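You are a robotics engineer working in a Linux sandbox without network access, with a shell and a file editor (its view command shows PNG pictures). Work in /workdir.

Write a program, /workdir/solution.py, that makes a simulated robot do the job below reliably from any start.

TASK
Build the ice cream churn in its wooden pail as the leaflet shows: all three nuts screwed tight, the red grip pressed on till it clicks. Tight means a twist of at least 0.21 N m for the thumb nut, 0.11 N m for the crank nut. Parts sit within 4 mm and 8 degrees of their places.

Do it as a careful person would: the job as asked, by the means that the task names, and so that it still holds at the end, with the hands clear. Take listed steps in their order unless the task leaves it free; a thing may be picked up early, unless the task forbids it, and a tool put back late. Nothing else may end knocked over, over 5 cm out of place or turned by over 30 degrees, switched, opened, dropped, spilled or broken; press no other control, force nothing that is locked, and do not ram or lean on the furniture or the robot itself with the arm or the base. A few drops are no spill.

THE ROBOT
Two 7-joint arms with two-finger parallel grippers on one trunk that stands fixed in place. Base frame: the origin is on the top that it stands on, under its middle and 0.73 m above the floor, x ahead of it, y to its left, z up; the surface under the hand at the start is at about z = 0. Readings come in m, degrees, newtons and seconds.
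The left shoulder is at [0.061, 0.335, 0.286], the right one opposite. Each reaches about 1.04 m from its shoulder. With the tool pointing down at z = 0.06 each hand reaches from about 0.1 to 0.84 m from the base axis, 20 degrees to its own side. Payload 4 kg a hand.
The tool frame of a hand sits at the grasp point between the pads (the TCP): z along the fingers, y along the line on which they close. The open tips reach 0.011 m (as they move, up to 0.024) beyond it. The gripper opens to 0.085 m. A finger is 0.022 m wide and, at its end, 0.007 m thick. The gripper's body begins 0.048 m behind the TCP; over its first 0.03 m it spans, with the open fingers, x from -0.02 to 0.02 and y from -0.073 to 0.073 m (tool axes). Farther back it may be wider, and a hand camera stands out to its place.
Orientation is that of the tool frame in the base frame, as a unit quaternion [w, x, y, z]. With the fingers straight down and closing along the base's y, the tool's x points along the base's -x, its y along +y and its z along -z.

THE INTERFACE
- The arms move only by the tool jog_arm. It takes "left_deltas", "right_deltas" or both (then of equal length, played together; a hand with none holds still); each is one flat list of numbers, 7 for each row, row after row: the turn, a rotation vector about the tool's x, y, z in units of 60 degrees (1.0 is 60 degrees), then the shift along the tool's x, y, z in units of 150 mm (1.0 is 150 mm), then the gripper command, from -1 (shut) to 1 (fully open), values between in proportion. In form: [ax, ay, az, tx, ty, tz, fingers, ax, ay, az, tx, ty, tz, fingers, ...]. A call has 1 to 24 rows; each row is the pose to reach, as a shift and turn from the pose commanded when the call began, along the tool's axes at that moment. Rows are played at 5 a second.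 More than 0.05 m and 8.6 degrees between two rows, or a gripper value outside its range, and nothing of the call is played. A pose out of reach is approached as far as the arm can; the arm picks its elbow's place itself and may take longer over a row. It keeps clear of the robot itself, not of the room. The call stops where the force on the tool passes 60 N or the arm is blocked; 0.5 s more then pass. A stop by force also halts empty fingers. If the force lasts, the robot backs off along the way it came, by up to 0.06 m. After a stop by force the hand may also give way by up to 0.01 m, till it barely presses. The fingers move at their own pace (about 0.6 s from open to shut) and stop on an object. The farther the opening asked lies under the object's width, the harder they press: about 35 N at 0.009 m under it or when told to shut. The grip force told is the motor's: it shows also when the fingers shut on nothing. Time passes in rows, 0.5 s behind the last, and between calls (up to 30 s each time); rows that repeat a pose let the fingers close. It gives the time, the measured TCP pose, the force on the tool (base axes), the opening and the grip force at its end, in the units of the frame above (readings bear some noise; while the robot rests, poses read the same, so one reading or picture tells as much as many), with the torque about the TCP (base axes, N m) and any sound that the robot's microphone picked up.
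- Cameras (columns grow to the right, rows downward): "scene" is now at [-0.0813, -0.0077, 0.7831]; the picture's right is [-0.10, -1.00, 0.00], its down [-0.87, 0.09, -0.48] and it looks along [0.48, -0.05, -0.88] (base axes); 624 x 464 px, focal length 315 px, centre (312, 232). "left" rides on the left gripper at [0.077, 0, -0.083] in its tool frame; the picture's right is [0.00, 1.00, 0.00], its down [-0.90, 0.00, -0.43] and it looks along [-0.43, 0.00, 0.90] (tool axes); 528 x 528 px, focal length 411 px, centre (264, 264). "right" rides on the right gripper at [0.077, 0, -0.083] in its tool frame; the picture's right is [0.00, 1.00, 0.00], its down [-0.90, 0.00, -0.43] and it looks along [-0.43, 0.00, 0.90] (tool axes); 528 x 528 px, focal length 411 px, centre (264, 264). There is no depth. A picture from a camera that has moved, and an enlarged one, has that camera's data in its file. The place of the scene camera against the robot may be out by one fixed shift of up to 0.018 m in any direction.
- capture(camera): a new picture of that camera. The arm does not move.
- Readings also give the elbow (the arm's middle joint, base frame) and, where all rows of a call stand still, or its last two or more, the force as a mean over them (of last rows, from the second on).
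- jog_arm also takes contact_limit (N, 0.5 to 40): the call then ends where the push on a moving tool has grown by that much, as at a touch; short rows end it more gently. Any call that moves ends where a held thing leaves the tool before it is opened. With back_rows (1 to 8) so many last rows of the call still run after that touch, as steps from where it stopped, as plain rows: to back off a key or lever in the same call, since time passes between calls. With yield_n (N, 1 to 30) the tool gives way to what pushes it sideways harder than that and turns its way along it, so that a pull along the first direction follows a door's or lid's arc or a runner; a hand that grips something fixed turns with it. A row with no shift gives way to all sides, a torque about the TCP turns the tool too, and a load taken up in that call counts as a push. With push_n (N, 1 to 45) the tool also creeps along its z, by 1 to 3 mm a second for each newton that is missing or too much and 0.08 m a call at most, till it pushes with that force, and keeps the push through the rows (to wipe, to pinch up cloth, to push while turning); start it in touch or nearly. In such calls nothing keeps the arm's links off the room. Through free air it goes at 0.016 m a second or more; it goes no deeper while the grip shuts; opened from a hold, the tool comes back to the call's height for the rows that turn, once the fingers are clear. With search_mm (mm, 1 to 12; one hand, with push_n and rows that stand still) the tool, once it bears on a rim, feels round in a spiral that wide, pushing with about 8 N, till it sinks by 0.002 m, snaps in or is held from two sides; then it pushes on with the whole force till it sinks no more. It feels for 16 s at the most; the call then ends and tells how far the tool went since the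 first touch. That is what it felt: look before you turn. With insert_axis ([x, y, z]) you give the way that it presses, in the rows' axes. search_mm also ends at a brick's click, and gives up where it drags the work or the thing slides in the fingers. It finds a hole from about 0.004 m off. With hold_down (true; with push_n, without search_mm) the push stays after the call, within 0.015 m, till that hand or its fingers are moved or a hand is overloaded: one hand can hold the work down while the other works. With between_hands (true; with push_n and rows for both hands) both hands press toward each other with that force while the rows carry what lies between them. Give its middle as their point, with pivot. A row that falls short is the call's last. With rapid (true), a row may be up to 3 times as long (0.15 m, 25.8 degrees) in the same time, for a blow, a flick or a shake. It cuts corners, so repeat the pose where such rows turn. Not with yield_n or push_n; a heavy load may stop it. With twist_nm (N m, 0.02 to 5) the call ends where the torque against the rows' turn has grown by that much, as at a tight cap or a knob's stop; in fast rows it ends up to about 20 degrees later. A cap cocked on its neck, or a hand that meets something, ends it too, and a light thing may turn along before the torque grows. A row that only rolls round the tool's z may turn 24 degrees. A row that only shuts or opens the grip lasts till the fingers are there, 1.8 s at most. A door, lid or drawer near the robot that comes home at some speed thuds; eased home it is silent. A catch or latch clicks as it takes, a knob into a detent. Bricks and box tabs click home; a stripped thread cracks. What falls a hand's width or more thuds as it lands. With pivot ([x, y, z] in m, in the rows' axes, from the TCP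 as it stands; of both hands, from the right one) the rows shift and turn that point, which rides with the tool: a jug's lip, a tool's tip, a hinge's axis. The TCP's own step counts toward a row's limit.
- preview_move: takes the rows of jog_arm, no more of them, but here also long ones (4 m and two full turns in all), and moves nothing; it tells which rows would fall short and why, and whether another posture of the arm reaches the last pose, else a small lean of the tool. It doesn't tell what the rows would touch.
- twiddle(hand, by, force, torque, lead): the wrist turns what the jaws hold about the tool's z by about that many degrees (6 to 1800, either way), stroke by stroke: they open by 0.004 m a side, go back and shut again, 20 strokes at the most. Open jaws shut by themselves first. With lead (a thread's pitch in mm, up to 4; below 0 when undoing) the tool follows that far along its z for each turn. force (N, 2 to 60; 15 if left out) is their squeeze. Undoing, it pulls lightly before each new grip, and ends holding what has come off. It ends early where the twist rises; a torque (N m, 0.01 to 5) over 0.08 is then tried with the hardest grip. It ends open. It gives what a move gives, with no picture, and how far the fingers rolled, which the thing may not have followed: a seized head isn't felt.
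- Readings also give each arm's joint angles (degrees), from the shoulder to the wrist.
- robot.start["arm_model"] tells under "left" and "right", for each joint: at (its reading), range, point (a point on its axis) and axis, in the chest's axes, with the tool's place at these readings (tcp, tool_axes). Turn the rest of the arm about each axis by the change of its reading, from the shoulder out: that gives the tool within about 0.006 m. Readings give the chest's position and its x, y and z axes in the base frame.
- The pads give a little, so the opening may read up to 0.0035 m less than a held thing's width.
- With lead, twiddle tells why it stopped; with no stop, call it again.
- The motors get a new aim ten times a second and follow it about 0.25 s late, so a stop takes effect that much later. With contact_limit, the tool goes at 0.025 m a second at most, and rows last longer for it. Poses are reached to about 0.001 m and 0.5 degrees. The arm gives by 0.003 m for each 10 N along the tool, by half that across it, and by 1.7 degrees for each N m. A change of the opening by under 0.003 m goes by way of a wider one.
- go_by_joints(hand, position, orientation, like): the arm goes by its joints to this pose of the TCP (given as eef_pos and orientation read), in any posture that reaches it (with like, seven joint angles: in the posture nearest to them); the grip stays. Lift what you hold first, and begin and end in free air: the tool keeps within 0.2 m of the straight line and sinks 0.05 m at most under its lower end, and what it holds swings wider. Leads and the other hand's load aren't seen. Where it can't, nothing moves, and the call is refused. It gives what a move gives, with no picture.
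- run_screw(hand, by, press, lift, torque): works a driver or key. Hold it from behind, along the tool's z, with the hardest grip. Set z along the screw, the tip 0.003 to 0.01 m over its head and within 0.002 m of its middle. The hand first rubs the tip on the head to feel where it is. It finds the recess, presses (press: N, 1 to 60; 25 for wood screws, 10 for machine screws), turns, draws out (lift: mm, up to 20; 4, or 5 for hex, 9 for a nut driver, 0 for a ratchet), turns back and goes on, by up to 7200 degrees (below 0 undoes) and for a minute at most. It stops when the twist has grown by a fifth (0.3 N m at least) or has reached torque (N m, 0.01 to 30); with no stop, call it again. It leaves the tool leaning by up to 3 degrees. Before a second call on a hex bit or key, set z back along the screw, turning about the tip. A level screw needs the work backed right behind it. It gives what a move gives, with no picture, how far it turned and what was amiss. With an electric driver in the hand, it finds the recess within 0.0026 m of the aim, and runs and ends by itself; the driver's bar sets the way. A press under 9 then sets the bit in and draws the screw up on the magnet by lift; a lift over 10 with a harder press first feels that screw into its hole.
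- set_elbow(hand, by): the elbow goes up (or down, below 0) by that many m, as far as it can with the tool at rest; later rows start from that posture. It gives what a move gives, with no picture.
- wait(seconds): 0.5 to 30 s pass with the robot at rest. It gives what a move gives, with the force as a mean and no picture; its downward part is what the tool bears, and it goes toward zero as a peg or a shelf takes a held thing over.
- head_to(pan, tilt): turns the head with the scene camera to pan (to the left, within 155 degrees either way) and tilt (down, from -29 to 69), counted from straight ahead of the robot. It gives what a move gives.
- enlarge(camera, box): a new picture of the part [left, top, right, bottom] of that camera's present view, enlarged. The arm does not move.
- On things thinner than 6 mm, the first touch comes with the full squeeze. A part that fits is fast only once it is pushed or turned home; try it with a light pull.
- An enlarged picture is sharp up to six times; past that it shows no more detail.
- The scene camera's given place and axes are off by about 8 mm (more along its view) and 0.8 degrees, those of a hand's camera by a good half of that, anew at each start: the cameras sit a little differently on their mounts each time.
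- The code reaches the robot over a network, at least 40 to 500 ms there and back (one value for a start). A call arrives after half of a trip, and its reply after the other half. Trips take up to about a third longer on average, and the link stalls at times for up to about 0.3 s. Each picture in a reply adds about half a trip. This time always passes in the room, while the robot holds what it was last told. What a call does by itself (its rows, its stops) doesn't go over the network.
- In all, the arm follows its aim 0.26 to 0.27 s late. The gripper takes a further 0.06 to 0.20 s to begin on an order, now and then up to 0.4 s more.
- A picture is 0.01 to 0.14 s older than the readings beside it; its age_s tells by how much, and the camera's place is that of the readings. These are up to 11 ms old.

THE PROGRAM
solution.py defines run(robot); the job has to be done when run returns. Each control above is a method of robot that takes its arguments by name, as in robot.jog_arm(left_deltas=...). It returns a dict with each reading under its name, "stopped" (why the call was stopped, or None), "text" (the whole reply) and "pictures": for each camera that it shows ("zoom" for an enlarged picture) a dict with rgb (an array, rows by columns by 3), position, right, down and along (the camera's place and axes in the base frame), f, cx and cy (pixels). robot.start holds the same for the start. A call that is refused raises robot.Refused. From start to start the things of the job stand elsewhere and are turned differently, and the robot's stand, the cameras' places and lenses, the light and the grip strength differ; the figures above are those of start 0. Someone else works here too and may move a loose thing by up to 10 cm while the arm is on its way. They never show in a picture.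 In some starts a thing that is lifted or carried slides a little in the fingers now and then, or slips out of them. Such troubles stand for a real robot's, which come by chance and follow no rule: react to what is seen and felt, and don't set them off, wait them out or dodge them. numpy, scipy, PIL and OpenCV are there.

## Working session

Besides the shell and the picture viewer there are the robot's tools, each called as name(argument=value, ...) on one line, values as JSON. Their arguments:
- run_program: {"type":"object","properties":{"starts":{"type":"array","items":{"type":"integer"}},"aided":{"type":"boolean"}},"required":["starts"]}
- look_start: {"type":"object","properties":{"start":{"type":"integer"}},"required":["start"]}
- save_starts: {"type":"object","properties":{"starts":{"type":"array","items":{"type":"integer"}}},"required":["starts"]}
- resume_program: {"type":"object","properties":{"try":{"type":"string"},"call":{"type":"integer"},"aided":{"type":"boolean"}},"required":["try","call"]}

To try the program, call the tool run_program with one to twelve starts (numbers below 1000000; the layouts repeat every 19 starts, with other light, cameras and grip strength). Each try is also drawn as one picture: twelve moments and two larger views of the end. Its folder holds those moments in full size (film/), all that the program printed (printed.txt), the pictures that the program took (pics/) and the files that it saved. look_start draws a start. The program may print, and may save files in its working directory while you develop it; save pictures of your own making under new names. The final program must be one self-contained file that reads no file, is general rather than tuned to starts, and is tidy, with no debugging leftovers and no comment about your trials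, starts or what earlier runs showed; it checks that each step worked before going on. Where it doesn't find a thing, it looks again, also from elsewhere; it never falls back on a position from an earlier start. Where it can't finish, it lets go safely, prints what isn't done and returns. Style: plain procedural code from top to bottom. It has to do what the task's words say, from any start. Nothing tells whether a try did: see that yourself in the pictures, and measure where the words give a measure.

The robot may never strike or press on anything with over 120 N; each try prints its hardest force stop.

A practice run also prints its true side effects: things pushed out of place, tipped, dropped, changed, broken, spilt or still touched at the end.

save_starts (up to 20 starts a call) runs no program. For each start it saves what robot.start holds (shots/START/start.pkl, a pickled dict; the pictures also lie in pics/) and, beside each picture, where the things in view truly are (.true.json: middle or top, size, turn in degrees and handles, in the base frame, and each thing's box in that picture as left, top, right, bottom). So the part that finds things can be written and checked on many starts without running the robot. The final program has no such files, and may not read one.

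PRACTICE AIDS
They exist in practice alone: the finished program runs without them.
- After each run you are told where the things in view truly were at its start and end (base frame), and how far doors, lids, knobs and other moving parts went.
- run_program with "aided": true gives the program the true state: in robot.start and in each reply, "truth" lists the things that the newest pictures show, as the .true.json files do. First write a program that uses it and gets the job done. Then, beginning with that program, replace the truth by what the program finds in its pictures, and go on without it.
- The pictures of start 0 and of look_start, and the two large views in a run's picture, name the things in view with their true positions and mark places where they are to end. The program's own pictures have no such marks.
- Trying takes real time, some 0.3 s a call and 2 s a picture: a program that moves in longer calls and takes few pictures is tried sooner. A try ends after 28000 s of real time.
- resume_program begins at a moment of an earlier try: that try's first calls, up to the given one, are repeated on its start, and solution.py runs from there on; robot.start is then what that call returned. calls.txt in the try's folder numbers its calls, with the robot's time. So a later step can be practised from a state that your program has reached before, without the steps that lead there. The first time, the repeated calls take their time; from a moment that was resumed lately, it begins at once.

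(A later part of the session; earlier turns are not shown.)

```bash
cd /workdir; cat src/g_search.py src/z_run.py
```

```text
# ---------------------------------------------------------------- finding things in pictures
# Colours are (hue, its tolerance, least and most saturation, least and most brightness) against the table's grey.

CELL = 0.0015
WOOD, GREEN, BRASS = (29, 8, 0.25, 1, 0.85, 9), (137, 11, 0.15, 1, 0.25, 9), (58, 22, 0.12, 1, 0.55, 9)
COLOURS = {
    "pail": (29, 8, 0.25, 1, 0.3, 9), "holder": WOOD, "rack": WOOD, "bridge": GREEN, "crank": GREEN, "thumb nut": BRASS, "bush": BRASS,
    "slat": (21, 7, 0.45, 1, 0.3, 9), "pack": (215, 14, 0.25, 1, 0.25, 9), "mould": (93, 14, 0.3, 1, 0.2, 9),
    "grip": (0, 12, 0.3, 1, 0.25, 9), "crank nut": (0, 180, 0, 0.3, 0, 0.68), "can": (0, 180, 0, 0.16, 0.25, 9),
    "lid": (0, 180, 0, 0.16, 1, 9), "dasher": (0, 180, 0, 0.16, 0.8, 9), "table": (0, 180, 0, 0.1, 0.35, 9),
    "cap": (0, 180, 0, 0.25, 1.1, 9)}
SYMMETRY = {"pail": 180, "pack": 180, "dasher": 180, "holder": 180, "slat": 180, "bridge": 180, "rack": 180, "crank": 360}
PARTS = {"pail": 1, "pack": 6, "can": 1, "dasher": 1, "slat": 2, "lid": 1, "bridge": 1, "thumb nut": 2, "bush": 1,
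         "crank": 1, "crank nut": 1, "grip": 1}
HOLDER_SLOTS = (pose((0, -0.02, 0.008)), pose((0, 0.02, 0.008)))
COUNTS = dict(PARTS, holder=1, rack=1, mould=6)
NEIGHBOURS = ("rack", "mould")
SLOTS_IN = {"slat": ("holder", "dasher"), "bush": ("bridge",)}


def learn_grey(views, places):
    """Takes the usual colour at these places on the table as the camera's grey."""
    seen = [sample(view["rgb"], project(view, places[unhidden(view, places, ())])[0]) for view in views]
    rig["grey"][views[0]["camera"]] = np.median(np.vstack(seen), axis=0)


def colour_mask(view, kind):
    if "hsv" not in view["cache"]:
        balanced = cv2.GaussianBlur(view["rgb"].astype(np.float32), (0, 0), 0.6) / rig["grey"][view["camera"]]
        view["cache"]["hsv"] = cv2.cvtColor(balanced.astype(np.float32), cv2.COLOR_RGB2HSV)
    h, s, v = cv2.split(view["cache"]["hsv"])
    hue, tolerance, s0, s1, v0, v1 = COLOURS[kind]
    mask = (np.abs(wrap(h - hue)) <= tolerance) & (s >= s0) & (s <= s1) & (v >= v0) & (v <= v1)
    if COLOURS[kind] is BRASS:
        mask |= (view["rgb"][..., :2] > 240).all(-1) & (v > 1.15)
    return mask.astype(np.float32)


def open_mask(view, others=()):
    """1 where the picture shows the room; 0 at its border, on the fingers and on these things."""
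    mask = np.pad(np.ones(np.array(view["rgb"].shape[:2]) - 8, np.float32), 4)
    for solids, T, margin in [(*finger, 12) for finger in view["fingers"]] + [(t["solids"], t["T"], 2) for t in others]:
        for solid in solids:
            pixels, depth = project(view, apply(T, corners_of(solid)))
            if (depth > 0.01).any():
                outline = cv2.convexHull(np.clip(pixels[depth > 0.01], -2e4, 2e4).astype(np.int32))
                cv2.polylines(cv2.fillConvexPoly(mask, outline, 0), [outline], True, 0, margin)
    return mask


def laid_flat(views, area, height, layer_of):
    """The mean over the views of a layer made from each, as if all they show lay at this height."""
    low, high = area
    size = tuple(np.ceil((high - low) / CELL).astype(int))
    total, count = 0.0, np.full(size[::-1] + (1,), 1e-3, np.float32)
    for view in views:
        K = np.array([[view["f"], 0, view["centre"][0]], [0, view["f"], view["centre"][1]], [0, 0, 1]])
        H = K @ inverse(view["pose"])[:3] @ [[CELL, 0, low[0]], [0, CELL, low[1]], [0, 0, height], [0, 0, 1]]

        def flat(image):
            return cv2.warpPerspective(image, H, size, flags=cv2.WARP_INVERSE_MAP | cv2.INTER_LINEAR)

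        weight = flat(view["open"])[..., None]
        total = total + weight * layer_of(view, flat, (view["pose"][2, 3] - height) / view["f"])
        count += weight
    return total / count


def edge_layer(view, flat, pixel_size):
    """The direction of the edges as a doubled angle, near length 1 where they are clear."""
    image = flat(smooth(view, 0.6 * CELL / pixel_size)[0])
    gx, gy = cv2.Sobel(image, -1, 1, 0, scale=1 / 8), cv2.Sobel(image, -1, 0, 1, scale=1 / 8)
    xx, yy, xy = (cv2.transform(product, np.ones((1, 3))) for product in (gx * gx, gy * gy, gx * gy))
    return np.dstack([yy - xx, -2 * xy]) / (xx + yy + 0.025 ** 2)[..., None]


@functools.cache
def inner_points(kind):
    """Points well inside the shape."""
    skin = skin_of(SHAPES[kind], 0.02)
    points = np.random.default_rng(0).uniform(skin.min(0), skin.max(0), (20000, 3))
    return points[distance_to(SHAPES[kind], points) < -0.0012][:300]


def candidates(kind, rest, views, area, cache, count):
    """The poses at which the colour and the edges seen from above fit the kind best."""
    solids, low = SHAPES[kind], area[0]
    inner = apply(rest, inner_points(kind))
    level = np.median(inner[:, 2])
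    inner = inner[np.argsort(np.abs(inner[:, 2] - level))[:40], :2]
    colour = laid_flat(views, area, level, lambda view, flat, _: flat(colour_mask(view, kind))[..., None])[..., 0]
    eye = apply(inverse(rest), 9 * UP)
    points, tangents = edges_of(solids, eye, 0.002)
    keep = ~hidden_by(solids, points + 0.0005 * eye / 9, eye, 0.0002)
    points, tangents = apply(rest, points), tangents @ rest[:3, :3].T
    keep &= np.abs(tangents[:, 2]) < 0.5
    points, tangents = (a[keep][::1 + keep.sum() // 90] for a in (points, tangents))
    heights = np.round(points[:, 2] / 0.004) * 0.004
    period = SYMMETRY.get(kind, 1) if tilt_of(rest) % 179 < 1 else 360
    yaws = np.arange(0, period, np.clip(np.degrees(0.004 / norm(points[:, :2]).max()), 2.5, 10))
    turns = [about("z", yaw)[:2, :2] for yaw in yaws]
    ring = np.vstack([inner @ R.T for R in turns] + [-inner]) / CELL
    kernel = np.histogram2d(ring[:, 1], ring[:, 0], 181, [[-90.5, 90.5]] * 2)[0].astype(np.float32)
    likely = cv2.filter2D(colour, -1, kernel / kernel.sum(), borderType=cv2.BORDER_CONSTANT)[::2, ::2]
    cells = np.argwhere(likely > max(0.45 * likely.max(), 0.03))[:, ::-1] * 2
    if not len(cells):
        return []

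    places = cells @ (1, colour.shape[1])

    def summed(layer, offsets, weights):
        flat, steps = layer.reshape(colour.size, -1), np.round(offsets / CELL).astype(int) @ (1, colour.shape[1])
        return sum(flat.take(places + step, axis=0, mode="clip") @ weight for step, weight in zip(steps, np.float32(weights)))

    scores = np.zeros((len(yaws), len(cells)), np.float32)
    for height in np.unique(heights):
        if height not in cache:
            cache[height] = np.float16(cv2.GaussianBlur(laid_flat(views, area, height, edge_layer), (0, 0), 0.8))
        layer = np.float32(cache[height])
        for k, R in enumerate(turns):
            along = tangents[heights == height, :2] @ R.T
            doubled = np.c_[along[:, 0] ** 2 - along[:, 1] ** 2, 2 * along[:, 0] * along[:, 1]]
            scores[k] += summed(layer, points[heights == height, :2] @ R.T, doubled / len(points))
    for k, R in enumerate(turns):
        scores[k] *= summed(colour, inner @ R.T, np.full((len(inner), 1), 1 / len(inner)))
    best, found = scores.max(0), []
    while len(found) < count and best.max() > 0.03:
        k = best.argmax()
        found.append((best[k], pose((*(low + cells[k] * CELL), 0), yaws[scores[:, k].argmax()]) @ rest))
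        best[norm(cells - cells[k]) * CELL < 0.02] = 0
    return found


def colour_share(kind, points, views, blockers):
    """The share of the points that have the kind's colour, and in how many views a point is seen."""
    shares = []
    for view in views:
        seen = points[unhidden(view, points, blockers)]
        shares += list(sample(colour_mask(view, kind), project(view, seen)[0])) if len(seen) else []
    return (float(np.mean(shares)) if shares else 0.0), len(shares) / len(points)


def edges_agree(view, T, points, tangents, reach):
    """From 0 to 1 for each edge point: whether the picture has a clear edge there that runs the same way."""
    pixels, normals, size = edge_normals(view, T, points, tangents)
    span = max(reach / np.median(size), 1.5)
    offset, strength = find_edges(view, pixels, normals, span)
    image, at = smooth(view, max(span / 6, 0.4 * view["zoom"], 0.7))[0], pixels + offset[:, None] * normals
    across, along = (norm(sample(image, at + way) - sample(image, at - way)) for way in (normals, normals[:, ::-1] * (1, -1)))
    return np.minimum(strength / CLEAR_EDGE, 1) * np.exp(-2 * (offset / span) ** 2) * (along < 0.25 * across)


def best_turn(kind, solids, views, T, blockers, reach, trust=0.0):
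    """T turned about its own z to where the pictures have the edges and the colour of these solids of the kind.

    Another turn than T's own has to do better by the share trust.
    """
    yaws, scores = np.arange(0, SYMMETRY[kind], 3), []
    inner = inner_points(kind)[distance_to(solids, inner_points(kind)) < 0]
    for yaw in yaws:
        turned, hits = T @ pose(yaw=yaw), [np.zeros(20)]
        for view in views:
            points, tangents = visible_edges(view, solids, turned, blockers, reach)
            hits += [edges_agree(view, turned, points, tangents, reach)] if len(points) else []
        colour = 1 if kind == "dasher" else colour_share(kind, apply(turned, inner), views, blockers)[0]
        scores.append(np.concatenate(hits).mean() * (0.1 + colour) * (1 + trust * (yaw == 0)))
    TEST['turns'] = np.c_[yaws, scores]  #DBG
    return T @ pose(yaw=yaws[np.argmax(scores)])


def agreement(kind, T, views, blockers):
    """How closely the edges in the views follow those of the kind at T: about 0.6 or more if they are its own."""
    seen = [(view, *visible_edges(view, SHAPES[kind], T, blockers, 0.003)) for view in views]
    return np.concatenate([[0]] + [edges_agree(view, T, *edges, 0.0015) for view, *edges in seen if len(edges[0])]).mean()


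def overlaps(kind, T, others):
    body, others = apply(T, inner_points(kind)), [t for t in others if t["kind"] not in SLOTS_IN.get(kind, ())]
    return any((distance_to(t["solids"], apply(inverse(t["T"]), body)) < 0).mean() > 0.15 for t in others)


def fit_level(thing, views, T, reaches, spacing=0.002):
    """Fits the thing's place and yaw, starting from T. Returns the pose and its support."""
    spins = thing["kind"] in SYMMETRY or tilt_of(T) % 175 > 5
    free = (2 * reaches[0], 2 * reaches[0], 0, 0, 0, spins * 2 * reaches[0] / thing["size"])
    return fit(views, thing["solids"], T, free, reaches, blockers_but(thing), spacing, pose(apply(T, thing["middle"])))


def fit_freely(thing, views, T, reaches, spacing=0.002):
    free = (2 * reaches[0],) * 3 + (2 * reaches[0] / thing["size"],) * 3
    return fit(views, thing["solids"], T, free, reaches, blockers_but(thing), spacing, pose(apply(T, thing["middle"])))


def area_round(views, centre, radius):
    """The square to search; it also marks in each view what the known things leave open."""
    for view in views:
        view["open"] = open_mask(view, [t for t in standing() if t["kind"] != "wall"])
    return np.array([centre[:2] - radius, centre[:2] + radius])


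def upright_ones(kind, views, area, cache):
    """The poses, each with a merit, in which the views show a thing of this kind upright on the work table."""
    blockers, found = blockers_but(), []
    for _, T in candidates(kind, np.eye(4), views, area, cache, COUNTS[kind] + 2):
        if overlaps(kind, T, standing()):
            continue
        if kind == "pail":
            T = fit(views, PAIL[:3], T, (0.02, 0.02, 0, 0, 0, 0), (0.005, 0.003), blockers, 0.005)[0]
            T = best_turn(kind, PAIL[3:], views, T, blockers + [(PAIL[:1], T)], 0.004)
        T, support = fit_level(new_thing(kind, T), views, T, (0.005, 0.003, 0.002), 0.003)
        colour, seen = colour_share(kind, apply(T, inner_points(kind)[:80]), views, blockers)
        with_it = blockers + [(SHAPES[kind], T)]
        if kind == "holder":
            colour = max(colour_share("slat", apply(T @ slot, inner_points("slat")[:40]), views, with_it)[0]
                         for slot in HOLDER_SLOTS)
        around = lattice(T[:3, 3], 0.05 + norm(inner_points(kind)[:, :2]).max(), 0.02, 0)
        table = colour_share("table", around, views, with_it)[0]
        TEST.setdefault('props', []).append((kind, T, _, support, colour, seen, table))  #DBG
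        agree = agreement(kind, T, views, blockers)
        least = (0.62, 0.2, 0.3, 0.4) if kind in NEIGHBOURS else (0.77, 0.6 if kind == "lid" else 0.33, 0.9, 0.5)
        if (np.array([support, agree, seen, colour]) > least).all() and table > 0.5:
            found.append((support + agree + table / 2, kind, T))
    return found


def find(kinds, views, centre, radius):
    """Adds to the known things those of these kinds that the views show upright near the centre."""
    area, cache = area_round(views, centre, radius), {}
    found = [entry for kind in kinds if len(things(kind)) < COUNTS[kind]
             for entry in upright_ones(kind, views, area, cache)]
    for _, kind, T in sorted(found, key=lambda entry: -entry[0]):
        if len(things(kind)) < COUNTS[kind] and not overlaps(kind, T, standing()):
            world["things"].append(new_thing(kind, T, "loose" if kind in PARTS else "fixed"))


def find_all(views, centre, radius):
    small = ("holder", "crank", "thumb nut", "bush", "crank nut", "grip")
    for kinds in (("pail", "can", "lid", "bridge"), ("pack", "dasher", "holder") + NEIGHBOURS, small):
        find(kinds, views, centre, radius)
    for holder in things("holder") if not things("slat") else ():
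        world["things"] += [dict(new_thing("slat", holder["T"] @ slot), on=holder) for slot in HOLDER_SLOTS]


# ---------------------------------------------------------------- finding a part that lies anyhow


@functools.cache
def rests_of(kind):
    """The poses in which the kind lies still on a table, the upright one first."""
    faces = ConvexHull(np.vstack([corners_of(s) for s in SHAPES[kind]])).equations
    middle, rests = inner_points(kind).mean(0) * (kind == "crank", 0, 1), {}
    for down, height in [(-UP, middle[2])] + sorted(zip(faces[:, :3], -faces @ np.r_[middle, 1]), key=lambda f: f[1]):
        foot, (x, y, z) = middle + height * down, down
        side = down if kind == "crank" else (x * x, x * y, z) if kind in SYMMETRY else (z,)
        if (faces @ np.r_[foot, 1]).max() < 1e-5:
            spin = pose(yaw=bearing(down) if abs(z) < 0.999 else 0)
            rest = pose(pitch=np.degrees(np.arccos(np.clip(-z, -1, 1)))) @ inverse(spin) @ pose(-foot)
            rests.setdefault(tuple(np.round(np.array(side) * 5) + 0.0), rest if kind in SYMMETRY else rest @ spin)
    return list(rests.values())


def colour_volume(kind, views, low, high, step):
    """For a grid of places: above 0 where the views show the kind's colour and no known thing accounts for it."""
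    alike = [t for t in standing() if COLOURS.get(t["kind"]) == COLOURS[kind] or t["kind"] == "leaflet"]
    masks = [colour_mask(view, kind) for view in views]
    pictures = [mask * open_mask(view, alike) - 2 * (1 - mask) * open_mask(view) for view, mask in zip(views, masks)]
    blockers = [(t["solids"], t["T"]) for t in standing()
                if norm(np.clip(middle_of(t), low, high) - middle_of(t)) < t["size"] + 0.1]
    grid = np.stack(np.meshgrid(*(np.arange(a, b, step) for a, b in zip(low, high)), indexing="ij"), -1)
    volume = []
    for places in np.array_split(grid.reshape(-1, 3), 1 + grid.size // 400000):
        shown = [project(view, places) for view in views]
        votes = np.array([sample(picture, pixels) * in_frame(view, pixels) * (depth > 0.02)
                          for view, picture, (pixels, depth) in zip(views, pictures, shown)])
        likely = (votes > 0.5).any(0)
        seen = np.array([unhidden(view, places[likely], blockers) for view in views])
        volume.append(np.full(len(places), -1.0))
        volume[-1][likely] = np.maximum((votes[:, likely] * seen).sum(0) / (seen.sum(0) + 1), -1)
    return np.concatenate(volume).reshape(grid.shape[:3])


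def poses_by_colour(part, views, centre, radius):
    """Various poses in which the part fills the largest patch of its colour that the views agree on."""
    kind, size, dice = part["kind"], part["size"], rig["dice"]
    low, step = np.r_[centre[:2] - radius, 0.002], 0.006
    volume = colour_volume(kind, views, low, np.r_[centre[:2] + radius, 0.25], step)
    volume = gaussian_filter(np.maximum(volume - 0.55, 0), size / 3 / step, mode="constant")
    if volume.max() <= 0:
        return []
    spot = low + step * np.array(np.unravel_index(volume.argmax(), volume.shape))
    low, step = np.maximum(spot - 1.5 * size - 0.01, (-9, -9, 0)), size / 16
    volume = colour_volume(kind, views, low, spot + 1.5 * size + 0.01, step)
    volume = gaussian_filter(np.pad(volume, 1, constant_values=-1), 0.7)
    inner, count = inner_points(kind)[:70] - part["middle"], 1200
    turns, middles, scores = Rotation.random(count, 0), np.tile(spot, (count, 1)), np.full(count, -9.0)
    for stride in np.geomspace(0.5, 0.04, 50):
        new_turns = Rotation.from_rotvec(dice.normal(0, 0.6 * stride, (count, 3))) * turns
        new_middles = middles + dice.normal(0, 0.4 * stride * size, (count, 3))
        cells = (inner @ new_turns.as_matrix().transpose(0, 2, 1) + new_middles[:, None] - low) / step + 1.5
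        new_scores = volume[tuple(np.clip(cells.astype(int), 0, np.array(volume.shape) - 1).T)].mean(0)
        better = new_scores > scores
        turns = Rotation.from_quat(np.where(better[:, None], new_turns.as_quat(), turns.as_quat()))
        middles[better], scores[better] = new_middles[better], new_scores[better]
    poses, marks = [], []
    for k in np.argsort(-scores)[:400]:
        T = twist(np.r_[middles[k], turns[k].as_rotvec()]) @ pose(-part["middle"])
        mark = np.r_[middles[k] / size, T[:3, 2], np.outer(T[:3, 0], T[:3, 0]).ravel() * (kind in SYMMETRY)]
        if len(poses) < 14 and all(norm(mark - old) > 0.3 for old in marks):
            poses.append(T)
            marks.append(mark)
    return poses


def judged(part, views, T, fitting):
    """Fits the part from the pose T. Returns a score up to 1, lower where nothing shows the part, and the pose."""
    kind = part["kind"]
    T, support = fitting(part, views, T, (0.006, 0.003, 0.002, 0.0012), max(0.002, part["size"] / 20))
    if apply(T, part["skin"])[:, 2].min() < -0.003 or overlaps(kind, T, standing()):
        return 0.0, T
    colour, seen = colour_share(kind, apply(T, inner_points(kind)[:80]), views, blockers_but())
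    support = 0.65 * support + 0.5 * min(agreement(kind, T, views, blockers_but()), 0.7)
    score = support * min(1, 0.15 + 1.5 * colour) * min(1, 0.4 + seen) - 0.05 * (fitting is fit_freely)
    if kind == "pack":
        cap = colour_share("cap", apply(T, lattice((0, 0), 0.004, 0.004, 0.093)), views, blockers_but())
        score -= 0.2 * (1 - cap[0]) * min(1, cap[1]) + 0.2 * (tilt_of(T) > 135)
    TEST.setdefault('props', []).append((round(score, 2), fitting.__name__, show(T), round(support, 2), round(colour, 2), round(seen, 2)))  #DBG
    return score, T


def best_pose(kind, views, centre, radius, places, hints=()):
    """The pose that best suits the views: on the table, in or over one of the places, or wherever its colour is.

    Returns a score up to 1 and the pose.
    """
    part, dice = new_thing(kind, np.eye(4)), rig["dice"]
    area, cache = area_round(views, centre, radius), {}
    places = [T for T in places if norm(T[:2, 3] - centre[:2]) < radius + part["size"]]
    level = [T for rest in rests_of(kind) for _, T in candidates(kind, rest, views, area, cache, 2)] + places
    found = [judged(part, views, T, fit_level) for T in level] + [(0.0, None)]
    score, T = max(found, key=lambda entry: entry[0])
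    if score > 0.3:
        found.append(judged(part, views, spun(part, T, 180), fit_level))
    if max(score for score, _ in found) > 0.9:
        return max(found, key=lambda entry: entry[0])

    def jiggled(T, size):
        middle = pose(part["middle"])
        return T @ middle @ twist(dice.normal(0, (size,) * 3 + (min(size / part["size"], 0.2),) * 3)) @ inverse(middle)

    free = [jiggled(raised(T, height), 0.004) for T in places for height in np.linspace(0, SEATS[kind].first, 24 // len(places))]
    free += poses_by_colour(part, views, centre, radius) if COLOURS[kind][1] < 180 or kind == "crank nut" else []
    found += [judged(part, views, T, fit_freely) for T in free + list(hints)]
    for k in range(36):
        found.sort(key=lambda entry: -entry[0])
        score, T = found[k % 3 * (len(found) > 3)]
        if 0.3 < score < 0.88:
            flip = pose(part["middle"], roll=180 * (k % 4 == 0)) @ pose(-part["middle"])
            found.append(judged(part, views, jiggled(T @ flip, 0.004), fit_freely))
    return max(found, key=lambda entry: entry[0])


# ---------------------------------------------------------------- the job


def next_step():
    """The first step of the leaflet that is not done yet, and what it is done to; None at the end."""
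    if not things("pail")[0].get("done"):
        return place_pail,
    for kind in list(PARTS)[1:]:
        if things(kind, "loose"):
            return seat, kind
        for nut in things(kind) if kind in NUTS else ():
            if not nut.get("done"):
                return screw, nut
        if kind == "crank nut" and not things("crank")[0].get("done"):
            return align_crank,
    return None if world["clicked"] else (press_grip,)


def seat(kind):
    if kind == "slat":
        offer_slot()
    if kind == "crank":
        look_at_drive()
    seat_next(kind)


def free_hands():
    """Puts back what a hand still holds, and notes where a part that has slipped out was last seen."""
    for hand in HANDS:
        part = rig["held"][hand]
        if part and holds(hand):
            put_down(hand, *part["origin"])
        elif part:
            world["last seen"] = apply(tool(hand) @ part["in_hand"], part["middle"])
            forget(part)
            rig["held"][hand] = None
        rise(hand, 0.3 - tool(hand)[2, 3])


def build():
    """Works through the steps. After a trouble it frees the hands and takes stock before it goes on."""
    in_order, best, setbacks = not missing_parts(), 0, 0
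    in_order &= not any(rig["held"].values())  #DBG
    while True:
        try:
            if not in_order:
                free_hands()
                take_stock(world.get("last seen", things("pail")[0]["T"][:3, 3]) * (1, 1, 0))
                world.pop("last seen", None)
                in_order = True
            step = next_step()
            if step is None:
                return
            keep_state(step[0].__name__)  #DBG
            step[0](*step[1:])
        except Trouble as trouble:
            say("TROUBLE", trouble)  #DBG
            keep_state("trouble")  #DBG
            in_order = False
            if str(trouble).startswith("not found"): raise  #DBG
            if setbacks >= 5 or rig["now"]["time"] > 3000: raise  #DBG
            if setbacks >= 12:
                raise
        progress = len(things(state="placed")) + sum(bool(t.get("done")) for t in things())
        best, setbacks = max(best, progress), 0 if progress > best else setbacks + 1
        if setbacks >= 9: raise Trouble("no progress")  #DBG
        if setbacks > 20:
            raise Trouble("the work does not get on")


def left_to_do():
    steps = [f"{kind} not in place" for kind in PARTS if len(things(kind, "placed")) < PARTS[kind]]
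    steps += [f"{kind} not tight" for kind in NUTS if sum(bool(t.get("done")) for t in things(kind)) < PARTS[kind]]
    return steps + ([] if world["clicked"] else ["grip not pressed on"])


def clear_hands():
    """Sets down what the hands hold and takes them up, away from the work."""
    try:
        free_hands()
        for hand in HANDS:
            rise(hand, 0.36 - tool(hand)[2, 3])
    except Trouble as trouble:
        print("The hands are not clear:", trouble)


def run(robot):
    connect(robot)
    try:
        survey()
        build()
        print("The churn is built.")
    except Trouble as trouble:
        print(f"Not finished ({trouble}):", ", ".join(left_to_do()))
    clear_hands()
    say("END")  #DBG
```

```bash
cd /workdir; cat src/i_plan.py
```

```text
# ---------------------------------------------------------------- choosing how to move a part

# Where the fingertips hold a part (x, y, z), its width there (all mm), the yaw of the hand, and a cost.
HOLDS = {
    "pail": [(0, 85.4, 72, 9, 0, 0)],
    "pack": [(0, 0, 73, 22, 0, 0), (0, 0, 73, 45.5, 90, 1.5)],
    "can": [(0, 47.4, 94, 3.8, 0, 0)],
    "dasher": [(0, 0, 135, 13.7, 0, 0)],
    "slat": [(2.5, 0, 80, 5, 0, 0), (2.5, 0, 85, 5, 0, 1.5)],
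    "lid": [(0, 0, 19.5, 29.4, 0, 0)],
    "bridge": [(0, 0, 2.5, 38, 0, 0), (36, 0, 2.5, 38, 0, 0.7), (70, 0, 2.5, 38, 0, 2)],
    "thumb nut": [(0, 0, 5, 29.6, 0, 0)],
    "bush": [(0, 0, 13.7, 30, 0, 0), (0, 0, 9, 30, 0, 1)],
    "crank": [(0, 0, 3, 25.8, 0, 0), (32, 0, 2, 17.5, 0, 1.5), (0, 0, 10.5, 27.8, 90, 3)],
    "crank nut": [(0, 0, 5, 28, 0, 0)],
    "grip": [(0, 0, 21, 24.3, 0, 0), (0, 0, 28, 24.3, 0, 1)],
}
# The same for a part that lies anyhow, but with a point on the line on which the pads close.
LINES = {
    "pack": [(0, 0, z, width, yaw, abs(z - 50) / 25) for z in (25, 47, 68) for width, yaw in ((22, 0), (45.5, 90))],
    "can": [(0, 47.4, 99, 3.8, 0, 0)],
    "dasher": [(0, 0, 135, 13.7, 0, 0.5), (0, 0, 105, 13.7, 0, 0)],
    "slat": [(0, 0, z, width, yaw, 0) for z in (12, 45, 65, 82) for width, yaw in ((5, 0), (19.7, 90))],
    "lid": [(0, 0, 22, 29.4, 0, 0)],
    "bridge": [(x, 0, 7.5, 38, 0, x / 40) for x in (0, 36, 70)],
    "thumb nut": [(0, 0, 12, 29.6, 0, 0)],
    "bush": [(0, 0, 16, 30, 0, 0), (0, 0, 3, 18, 0, 0.5)],
    "crank": [(0, 0, 8, 25.8, 0, 0), (32, 0, 4.5, 17.5, 0, 0), (62, 0, 30, 7.9, 0, 2), (62, 0, 30, 7.9, 90, 2)],
    "crank nut": [(0, 0, 12, 28, 0, 0)],
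    "grip": [(0, 0, 30, 24.3, 0, 0)],
}
# The tool's pose in the part's frame as it comes and once it holds, the width held, openings to come with, and a cost.
Grasp = collections.namedtuple("Grasp", "approach hold width gaps cost")
# For each kind: the part that it goes on, its seats there, the height of its foot when seated, the heights over that
# at which it meets the first and the last rim, and how far over the seat it may be let go.
Seat = collections.namedtuple("Seat", "base places height first last drop")
SEATS = {
    "pack": Seat("pail", [pose(yaw=a) @ pose((0.0648, 0, 0), 90) for a in range(30, 360, 60)], 0.012, 0.095, 0.014, 0.02),
    "can": Seat("pail", [pose()], 0.012, 0.095, 0.014, 0.004),
    "dasher": Seat("can", [pose()], 0.016, 0.104, 0.01, 0.0),
    "slat": Seat("dasher", [pose((0.0317, 0, 0)), pose((-0.0317, 0, 0))], 0.02, 0.1, 0.0125, 0.012),
    "lid": Seat("dasher", [pose()], 0.112, 0.09, 0.008, 0.006),
    "bridge": Seat("pail", [pose()], 0.15, 0.052, 0.012, 0.003),
    "thumb nut": Seat("pail", [pose((0.101, 0, 0)), pose((-0.101, 0, 0))], 0.1723, 0.0067, 0.0057, 0.0),
    "bush": Seat("dasher", [pose()], 0.1525, 0.0495, 0.0125, 0.009),
    "crank": Seat("dasher", [pose()], 0.1715, 0.0305, 0.012, 0.002),
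    "crank nut": Seat("dasher", [pose()], 0.1935, 0.0085, 0.007, 0.0),
    "grip": Seat("crank", [pose((0.062, 0, 0))], 0.1805, 0.0375, 0.008, 0.0),
}
PAD_SHIFTS = np.array([(x, 0, z / 2) for x in range(-10, 11) for z in range(-20, 21)]) / 1e3
AWKWARD = 16
CENTRED_BY = {"lid": "can", "bush": "bridge"}


def key_of(T):
    return (np.round(T[:3], 4) + 0.0).tobytes()


def turns_of(kind):
    """The yaws by which a part can be turned and still be held, or seated, in the same way."""
    return range(0, 360, 15 if kind == "dasher" else SYMMETRY.get(kind, 15))


def openings(width, skew=0):
    return [min(width + more + abs(skew) * 0.0006, FULL_GAP) for more in (0.024, 0.014, 0.008)]


@functools.cache
def grasps_of(kind):
    """The ways to hold an upright part. The fingers may come askew to flat sides, and turn the part as they close."""
    grasps, part = {}, [new_thing(kind, np.eye(4))]
    skews = (0, -15, 15, -30, 30) if kind in ("pack", "crank") else (0,)
    for hold, flip, pitch, skew in itertools.product(HOLDS[kind], (0, 180), range(-60, 76, 15), skews):
        x, y, tip, width, yaw, cost = hold
        tips, width = np.array([x, y, max(tip, 1.5 + 11 * abs(np.sin(np.radians(pitch))))]) / 1e3, width / 1e3
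        back, gaps = POINTING_DOWN @ pose((0, 0, -reach_of_tips(width))), openings(width, skew)
        A, G = pose(tips, yaw + flip + skew, pitch) @ back, pose(tips, yaw + flip, pitch) @ back
        if room_of(*hand_shape(gaps[1]), A, part, 0.01) > 0.001:
            for turn in (pose(yaw=spin) for spin in turns_of(kind)):
                grasps[key_of(turn @ A)] = Grasp(turn @ A, turn @ G, width, gaps, cost + abs(skew) / 6)
    return list(grasps.values())


@functools.cache
def pad_contacts(kind):
    """For each way to turn the hand on a part: the fingertips' pose, the width, a cost, and the square millimetres
    of the part that lie between the pads for each of PAD_SHIFTS."""
    contacts = []
    grid = np.stack(np.meshgrid(np.arange(-21, 21) + 0.5, 0, np.arange(-80, 20) / 2 + 0.25, indexing="ij"), -1) / 1e3

    def area(tips, y):
        inside = distance_to(SHAPES[kind], apply(tips, grid.reshape(-1, 3) + (0, y, 0))) < 0.0005
        return np.lib.stride_tricks.sliding_window_view(inside.reshape(42, 100), (22, 60)).sum((2, 3)).ravel() / 2

    for line, flip, pitch in itertools.product(LINES[kind], (0, 180), range(0, 360, 15)):
        *point, width = np.array(line[:4]) / 1e3
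        tips, touch = pose(point, line[4] + flip, pitch) @ POINTING_DOWN, []
        for side in (-1, 1):
            within, beyond = (area(tips, side * y) for y in (max(width / 2 - 0.0012, 0), width / 2 + 0.0015))
            touch.append(within * (beyond == 0))
        contacts.append((tips, width, line[5], np.min(touch, axis=0)))
    return contacts


def unspin(kind, G):
    """The turn of a round part about its axis that brings the line on which the pads close along y."""
    return pose(yaw=0 if kind in SYMMETRY else 90 - bearing(G[:3, 1]))


def grasps_between(part, rest):
    """The ways to hold the part as it lies and to set it down in that rest, with much of it between the pads."""
    kind, grasps, alone = part["kind"], {}, [new_thing(part["kind"], np.eye(4))]
    for (tips, width, cost, touch), spin in itertools.product(pad_contacts(kind), turns_of(kind)):
        G, back = pose(yaw=spin) @ tips, pose((0, 0, -reach_of_tips(width)))
        ends = part["T"] @ G, rest @ unspin(kind, G) @ G
        if max(T[2, 2] for T in ends) > 0.1 or len(turns_of(kind)) > 2 and abs(ends[0][2, 1]) > 0.14:
            continue
        clear = np.min([pads_height(T @ back, width) + PAD_SHIFTS @ T[2, :3] for T in ends], axis=0) > 0.0003
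        merit = touch * clear - 20 * norm(PAD_SHIFTS)
        for deepest in (0.01, 0.002, -0.005):
            best = np.argmax(merit * (PAD_SHIFTS[:, 2] <= deepest))
            H = G @ pose(PAD_SHIFTS[best]) @ back
            if merit[best] >= 10 and room_of(*hand_shape(openings(width)[1]), H, alone, 0.01) > 0.001:
                grasps[key_of(H)] = Grasp(H, H, width, openings(width), 30 / np.sqrt(touch[best]) + cost)
    return list(grasps.values())


def height_to_clear(thing, T, within):
    """How far the thing at T must rise to be well over all that stands near it."""
    skin, tallest = apply(T, thing["skin"]), 0.0
    low, high = skin.min(0) - within, skin.max(0) + within
    for neighbour in standing(thing):
        points = apply(neighbour["T"], neighbour["skin"])
        near = ((points > low) & (points < high))[:, :2].all(1)
        if near.any() and neighbour["kind"] in SHAPES:
            tallest = max(tallest, points[near, 2].max())
    return tallest + 0.02 - skin[:, 2].min()


def reach_cost(hand, T):
    q = joints_for(hand, T) if T[2, 2] < 0.1 else None
    if q is None or joint_room(hand, q * [0, 0, 0, 1, 0, 0, 0]) < 4:
        return np.inf
    return abs(q[6]) / 150 + (180 - tilt_of(T)) / 24


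def pads_height(T, width):
    """How high the lowest corner of the closed pads is with the tool at T."""
    return apply(T, (0, 0, reach_of_tips(width)))[2] - np.abs(T[2, :2]) @ (0.011, width / 2 + 0.007)


def station(hand, T, gap, others, tops, least, drop=0.0):
    """How the hand can come straight down to T, or to at most drop over it; None if it cannot.

    It starts from as near to the higher of the tops as the arm allows.
    """
    stop = next((h for h in np.arange(0, drop + 1e-6, 0.001) if hand_room(raised(T, h), gap, others, 0.004) >= least), None)
    if stop is None:
        return None
    height, tightest = stop + 0.004, 0.012
    while height < max(tops):
        room = hand_room(raised(T, height), gap, others)
        if room < least:
            return None
        height, tightest = height + max(room, 0.005), min(tightest, room)
    for top in np.linspace(max(tops), tops[0], 1 + int(np.ceil((max(tops) - tops[0]) / 0.03))):
        posture = posture_for(hand, [raised(T, h) for h in np.linspace(stop, top, 4)], gap)
        if posture:
            return dict(gap=gap, top=top, stop=stop, swivel=posture[0],
                        cost=posture[1] + (0.012 - tightest) * 200 + (max(tops) - top) * 40
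                        + stop * 60 + max(stop - 0.011, 0) * 1000)
    return None


def pick_station(hand, part, grasp):
    """The station for taking a part. Where the part itself is in the way, the hand comes the last bit along its axis."""
    T, tops = part["T"] @ grasp.approach, (0.05, max(0.08, height_to_clear(part, part["T"], 0.06)))
    if hand_room(part["T"] @ grasp.hold, grasp.width, standing(part), 0.002) < 0.0005:
        return None
    for gap in grasp.gaps:
        found, lead = station(hand, T, gap, standing(part), tops, 0.002), np.eye(4)
        if found and any(hand_room(raised(T, h), gap, [part]) < 0.001 for h in (0.01, 0.02, 0.035, 0.05)):
            lead = pose((0, 0, -0.05))
            found = station(hand, T @ lead, gap, standing(), tops, 0.002)
        if found:
            eye = eye_of(hand, raised(T @ lead, found["top"]))
            seen = unhidden(eye, outline_of(part), blockers_but(part))
            return dict(found, lead=lead, cost=found["cost"] + (grasp.gaps[0] - gap) * 100 + 6 * (1 - seen.mean()) ** 2)
    return None


def place_station(hand, part, goal, G, width, depth, drop):
    """The station for a part held at G that has to sink by depth from where it can first touch."""
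    tops = depth + 0.02, max(0.05, height_to_clear(part, goal, 0.15))
    return station(hand, goal @ G, width + (0.005 if width < 0.01 else 0.008), standing(part), tops, 0.001, drop)


def plan_move(parts, grasps, goals, depth, drop):
    """The easiest way to take one of the parts to one of the goals, which come with costs; or None."""
    reach, stations, options = {}, {}, []

    def quick(hand, T, width):
        key = hand, key_of(T)
        if key not in reach:
            reach[key] = reach_cost(hand, T) if pads_height(T, width) > 0.0002 else np.inf
        return reach[key]

    for hand, grasp, part in itertools.product(HANDS, grasps, parts):
        bias = 0 if hand == "right" else 2 if hand in rig["calibrated"] else 5
        begin = bias + grasp.cost + quick(hand, part["T"] @ grasp.approach, grasp.width)
        spin = unspin(part["kind"], grasp.hold)
        for goal, more in [(goal @ spin, more) for goal, more in goals if begin < np.inf]:
            end = more + quick(hand, raised(goal @ grasp.hold, drop / 2), grasp.width)
            options += [(begin + end, hand, part, grasp, goal)] * int(end < np.inf)
    best = None
    for bound, hand, part, grasp, goal in sorted(options, key=lambda option: option[0]):
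        if best and bound >= best["cost"] - 0.3:
            break
        start, end = (hand, "pick", key_of(part["T"] @ grasp.approach)), (hand, "place", key_of(goal @ grasp.hold))
        if start not in stations and stations.get(end, True):
            stations[start] = pick_station(hand, part, grasp)
        if end not in stations and stations.get(start):
            stations[end] = place_station(hand, part, goal, grasp.hold, grasp.width, depth, drop)
        if stations.get(start) and stations.get(end):
            cost = bound + stations[start]["cost"] + stations[end]["cost"]
            if not best or cost < best["cost"]:
                best = dict(cost=cost, hand=hand, part=part, grasp=grasp, goal=goal, pick=stations[start],
                            place=stations[end])
    return best


def base_of(kind):
    return things(SEATS[kind].base, "placed")[0]


def free_seats(kind):
    """The seats of this kind that are still empty, the one nearest to the right arm's foot first."""
    base = base_of(kind)["T"]
    seats = [pose((*base[:2, 3], SEATS[kind].height), yaw_of(base)) @ seat for seat in SEATS[kind].places]
    seats = [S for S in seats if all(norm(S[:2, 3] - t["T"][:2, 3]) > 0.025 for t in things(kind, "placed"))]
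    seats.sort(key=lambda S: norm(S[:2, 3] - rig["arm"]["right"]["shoulder"][:2]))
    return seats[::-1] if kind == "slat" else seats


def outward_at(place, hand="right"):
    return bearing(place - rig["arm"][hand]["shoulder"])


def hand_over(place, width, roll):
    """The right tool's pose with the fingertips at that place, rolled clockwise."""
    return pose(place + UP * reach_of_tips(width), outward_at(place) + 180 - roll) @ POINTING_DOWN


def plan_seating(kind, parts):
    seat = free_seats(kind)[0]
    goals = [(seat @ pose(yaw=turn), 0) for turn in ((0, 180) if kind == "crank" else turns_of(kind))]
    if kind == "dasher":
        goals = [(goal, abs(wrap(yaw_of(goal) - outward_at(seat[:3, 3]), 180)) / 45) for goal, _ in goals]
    return plan_move(parts, grasps_of(kind), goals, SEATS[kind].first, SEATS[kind].drop)


def room_for_nuts(T):
    """How much room the right hand has to turn the thumb nuts of a pail at T, up to what is ample."""
    postures = [joints_for("right", hand_over(apply(T @ stud, (0, 0, 0.173)), 0.03, roll))
                for stud in SEATS["thumb nut"].places for roll in (-100, 0, 100)]
    return min([0.045] + [-1 if q is None else arm_room("right", q, 0.043) for q in postures])


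def plan_sliding(pail):
    """A short slide of the pail that gives the hand more room at its nuts, if that is needed; or None."""
    now, goals = room_for_nuts(pail["T"]), []
    for way, length, turn in itertools.product(range(0, 360, 20), (0.02, 0.04), (-22, -11, 0, 11, 22)) if now < 0.04 else ():
        goal = shifted(pail["T"], length * about("z", way)[:, 0]) @ pose(yaw=turn)
        room = room_for_nuts(goal)
        steps = (blend(pail["T"], goal, share) for share in (1, 0.7, 0.4))
        if room > now + 0.008 and all(room_of(PAIL, pail["skin"], T, standing(pail), 0.02) > 0.01 for T in steps):
            goals.append((goal, (0.045 - room) * 400 + length * 20 + abs(turn) / 30))
    return plan_move([pail], [g for g in grasps_of("pail") if tilt_of(g.hold) > 145], goals, 0, 0) if goals else None


def free_slots():
    slots = [holder["T"] @ slot for holder in things("holder") for slot in HOLDER_SLOTS]
    return [S for S in slots if all(apart(S, slat["T"]) > 0.01 for slat in things("slat", "loose"))]


def outside_field(places):
    """How far the places lie outside the stretch of table on which the parts were found; below zero inside."""
    sides = ConvexHull(world["field"]).equations
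    return (places[..., :2] @ sides[:, :2].T + sides[:, 2]).max(-1)


def free_spots(part):
    """A few roomy places among those of the parts, easy for the right arm."""
    cells = lattice(world["field"].mean(0), 0.5, 0.025, 0.01)
    cells = cells[outside_field(cells) < 0]
    room = np.min([distance_to(solids, apply(inverse(T), cells + UP * height))
                   for solids, T in blockers_but(part) for height in (0, 0.1)], axis=0)
    stretch = norm(cells[:, :2] - rig["arm"]["right"]["shoulder"][:2])
    merit = np.minimum(room, 0.14) - 0.3 * np.maximum(np.abs(stretch - 0.45) - 0.12, 0)
    merit, spots = merit + 0.01 * rig["dice"].random(len(cells)), []
    merit[norm(cells - middle_of(part)) < 0.05] -= 0.05
    for _ in range(4):
        spots.append(cells[merit.argmax()] * (1, 1, 0))
        merit[norm(cells - spots[-1]) < 0.1] = -9
    return spots


def plan_setting_down(part):
    """A move that stands the part upright in a free place or, failing that, lays it on its side there; or None."""
    kind, spots = part["kind"], [pose(spot, yaw) for spot in free_spots(part) for yaw in range(0, 360, 30)]
    side = next(rest for rest in rests_of(kind) if 50 < tilt_of(rest) < 130)
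    for rest in (np.eye(4), side, side @ pose(yaw=180)):
        in_holder = kind == "slat" and tilt_of(rest) < 1
        goals = [spot @ rest for spot in spots]
        goals = [goal for goal in goals if room_of(part["solids"], part["skin"], goal, standing(part), 0.02) > 0.015]
        grasps = grasps_between(part, rest) + (grasps_of(kind) if max(tilt_of(part["T"]), tilt_of(rest)) < 10 else [])
        plan = plan_move([part], grasps, [(goal, 0) for goal in (free_slots() if in_holder else goals)], 0.02 * in_holder, 0)
        if plan:
            return plan
    return None


def ways_into_the_open(part):
    """Short slides, as lists of poses, away from what stands round the part; first those after which it can be gripped."""
    here, others, ways = part["T"], standing(part) + [new_thing("robot", np.eye(4), solids=fixed_robot())], []
    turns = range(-90, 91, 30) if lies_rolled(part) else (0,)
    for direction, length, turn in itertools.product(range(0, 360, 20), (0.035, 0.07), turns):
        shift = length * about("z", direction)[:, 0]
        way = [shifted(spun(part, here, share * turn), share * shift) for share in np.linspace(0, 1, 7)]
        rooms = [room_of(part["solids"], part["skin"], T, others, 0.08) for T in way]
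        if min(rooms) > min(rooms[0], 0.003) - 0.001:
            ways.append((rooms[-1] - 0.5 * max(outside_field(middle_of(part) + shift), 0) - abs(turn) / 9000, way))
    grasps = sorted(grasps_between(part, np.eye(4)), key=lambda grasp: -tilt_of(here @ grasp.hold))[:8]

    def effort(way):
        part["T"] = way[-1]
        costs = [(reach_cost(hand, way[-1] @ grasp.hold) + 3 * (hand == "left"), hand, grasp)
                 for hand in HANDS for grasp in grasps]
        stations = ((cost, pick_station(hand, part, grasp)) for cost, hand, grasp in costs if cost < np.inf)
        least = next((cost + at["cost"] for cost, at in stations if at), np.inf)
        part["T"] = here
        return least

    return sorted([way for _, way in sorted(ways, key=lambda entry: -entry[0])[:60]], key=effort)


def lies_rolled(part):
    return part["kind"] == "can" and 60 < tilt_of(part["T"]) < 120


def plan_dragging(part):
    """How the fingertips can press on a part that cannot be gripped, and draw it into the open; or None.

    They come closed, but straddle a can that lies on its side, so that it cannot roll away and can be turned.
    """
    inner, others = apply(part["T"], inner_points(part["kind"])), standing(part)
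    gap, spot = 0.076 * lies_rolled(part), inner.mean(0)
    if gap:
        tips = [pose(middle_of(part), bearing(part["T"][:3, 2]) + flip, 0, lean) @ pose((along, 0, 0.03))
                for flip in (0, 180) for lean in (0, -12, 12, -24, 24) for along in (0, -0.025, 0.025)]
    else:
        spot[2] = inner[norm((inner - spot)[:, :2]) < 0.014, 2].max(initial=0) + 0.002
        tips = [pose(spot, yaw, pitch) @ pose((-0.011 * np.sign(pitch), 0, 0))
                for yaw in range(0, 360, 20) for pitch in (0, -20, 20, -40, 40, 55)]
    poses = [T @ POINTING_DOWN @ pose((0, 0, -reach_of_tips(gap))) for T in tips]
    options = [(reach_cost(hand, T) + 3 * (hand == "left"), hand, T) for hand in HANDS for T in poses
               if min(hand_room(raised(T, h), gap, [part]) for h in (0.008, 0.02, 0.05)) > 0 and hand_room(T, gap, others) > 0.003]
    for slide in ways_into_the_open(part)[:20]:
        for cost, hand, T in sorted(options, key=lambda option: option[0]):
            way = [P @ inverse(part["T"]) @ T for P in slide]
            if cost < np.inf and all(hand_room(P, gap, others) > 0.003 for P in way) and posture_for(hand, way, gap):
                at = station(hand, T, gap, others, (0.05, 0.1), 0.003)
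                if at:
                    return dict(at, hand=hand, way=way)
    return None


def way_down(hand, part, goal):
    """The goal, turned to where the hand can most easily set down what it holds, and its station; or None."""
    G, options = inverse(part["in_hand"]), []
    for yaw in range(0, 360, 30):
        T = spun(part, goal, yaw)
        if yaw == 0 or room_of(part["solids"], part["skin"], T, standing(part), 0.02) > 0.01:
            cost = reach_cost(hand, T @ G) if pads_height(T @ G, part["width"]) > 0 else np.inf
            at = cost < np.inf and place_station(hand, part, T, G, part["width"], 0.02, 0)
            options += [(cost + at["cost"], T, at)] if at else []
    return min(options, key=lambda option: option[0])[1:] if options else None


def ways_to_take(part):
    """In how many ways a hand can take the upright part, counted up to three."""
    ways = (pick_station(hand, part, grasp) for hand in HANDS for grasp in sorted(grasps_of(part["kind"]), key=lambda g: g.cost)
            if reach_cost(hand, part["T"] @ grasp.approach) < np.inf)
    return len(list(itertools.islice(filter(None, ways), 3)))


def shut_in_by(kind):
    """A loose part that would be hard to take once the next seat of this kind is filled, or None."""
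    everything, seat = world["things"], free_seats(kind)[0]
    for part in things(state="loose"):
        if part["kind"] != kind or PARTS[kind] > 1:
            if norm(part["T"][:2, 3] - seat[:2, 3]) < 0.22 and not part.get("tried early"):
                world["things"] = everything + [new_thing(kind, seat, "placed")]
                after = ways_to_take(part)
                world["things"] = everything
                if after < 3 and after < ways_to_take(part):
                    part["tried early"] = True
                    return part
    return None


def in_the_way_of(part):
    """The movable part that most keeps the hand from this one, or None."""
    movable = [t for t in standing(part) if can_be_taken(t) and apart(t["T"], part["T"]) < 0.25]
    everything = world["things"]
    world["things"] = [t for t in everything if not any(t is m for m in movable)]
    plan = plan_setting_down(part) if movable else None
    world["things"] = everything
    if plan is None:
        return None
    T, gap = part["T"] @ plan["grasp"].approach, plan["pick"]["gap"]
    return min(movable, key=lambda t: min(hand_room(raised(T, h), gap, [t], 0.05) for h in (0, 0.02, 0.04, 0.07)))
```

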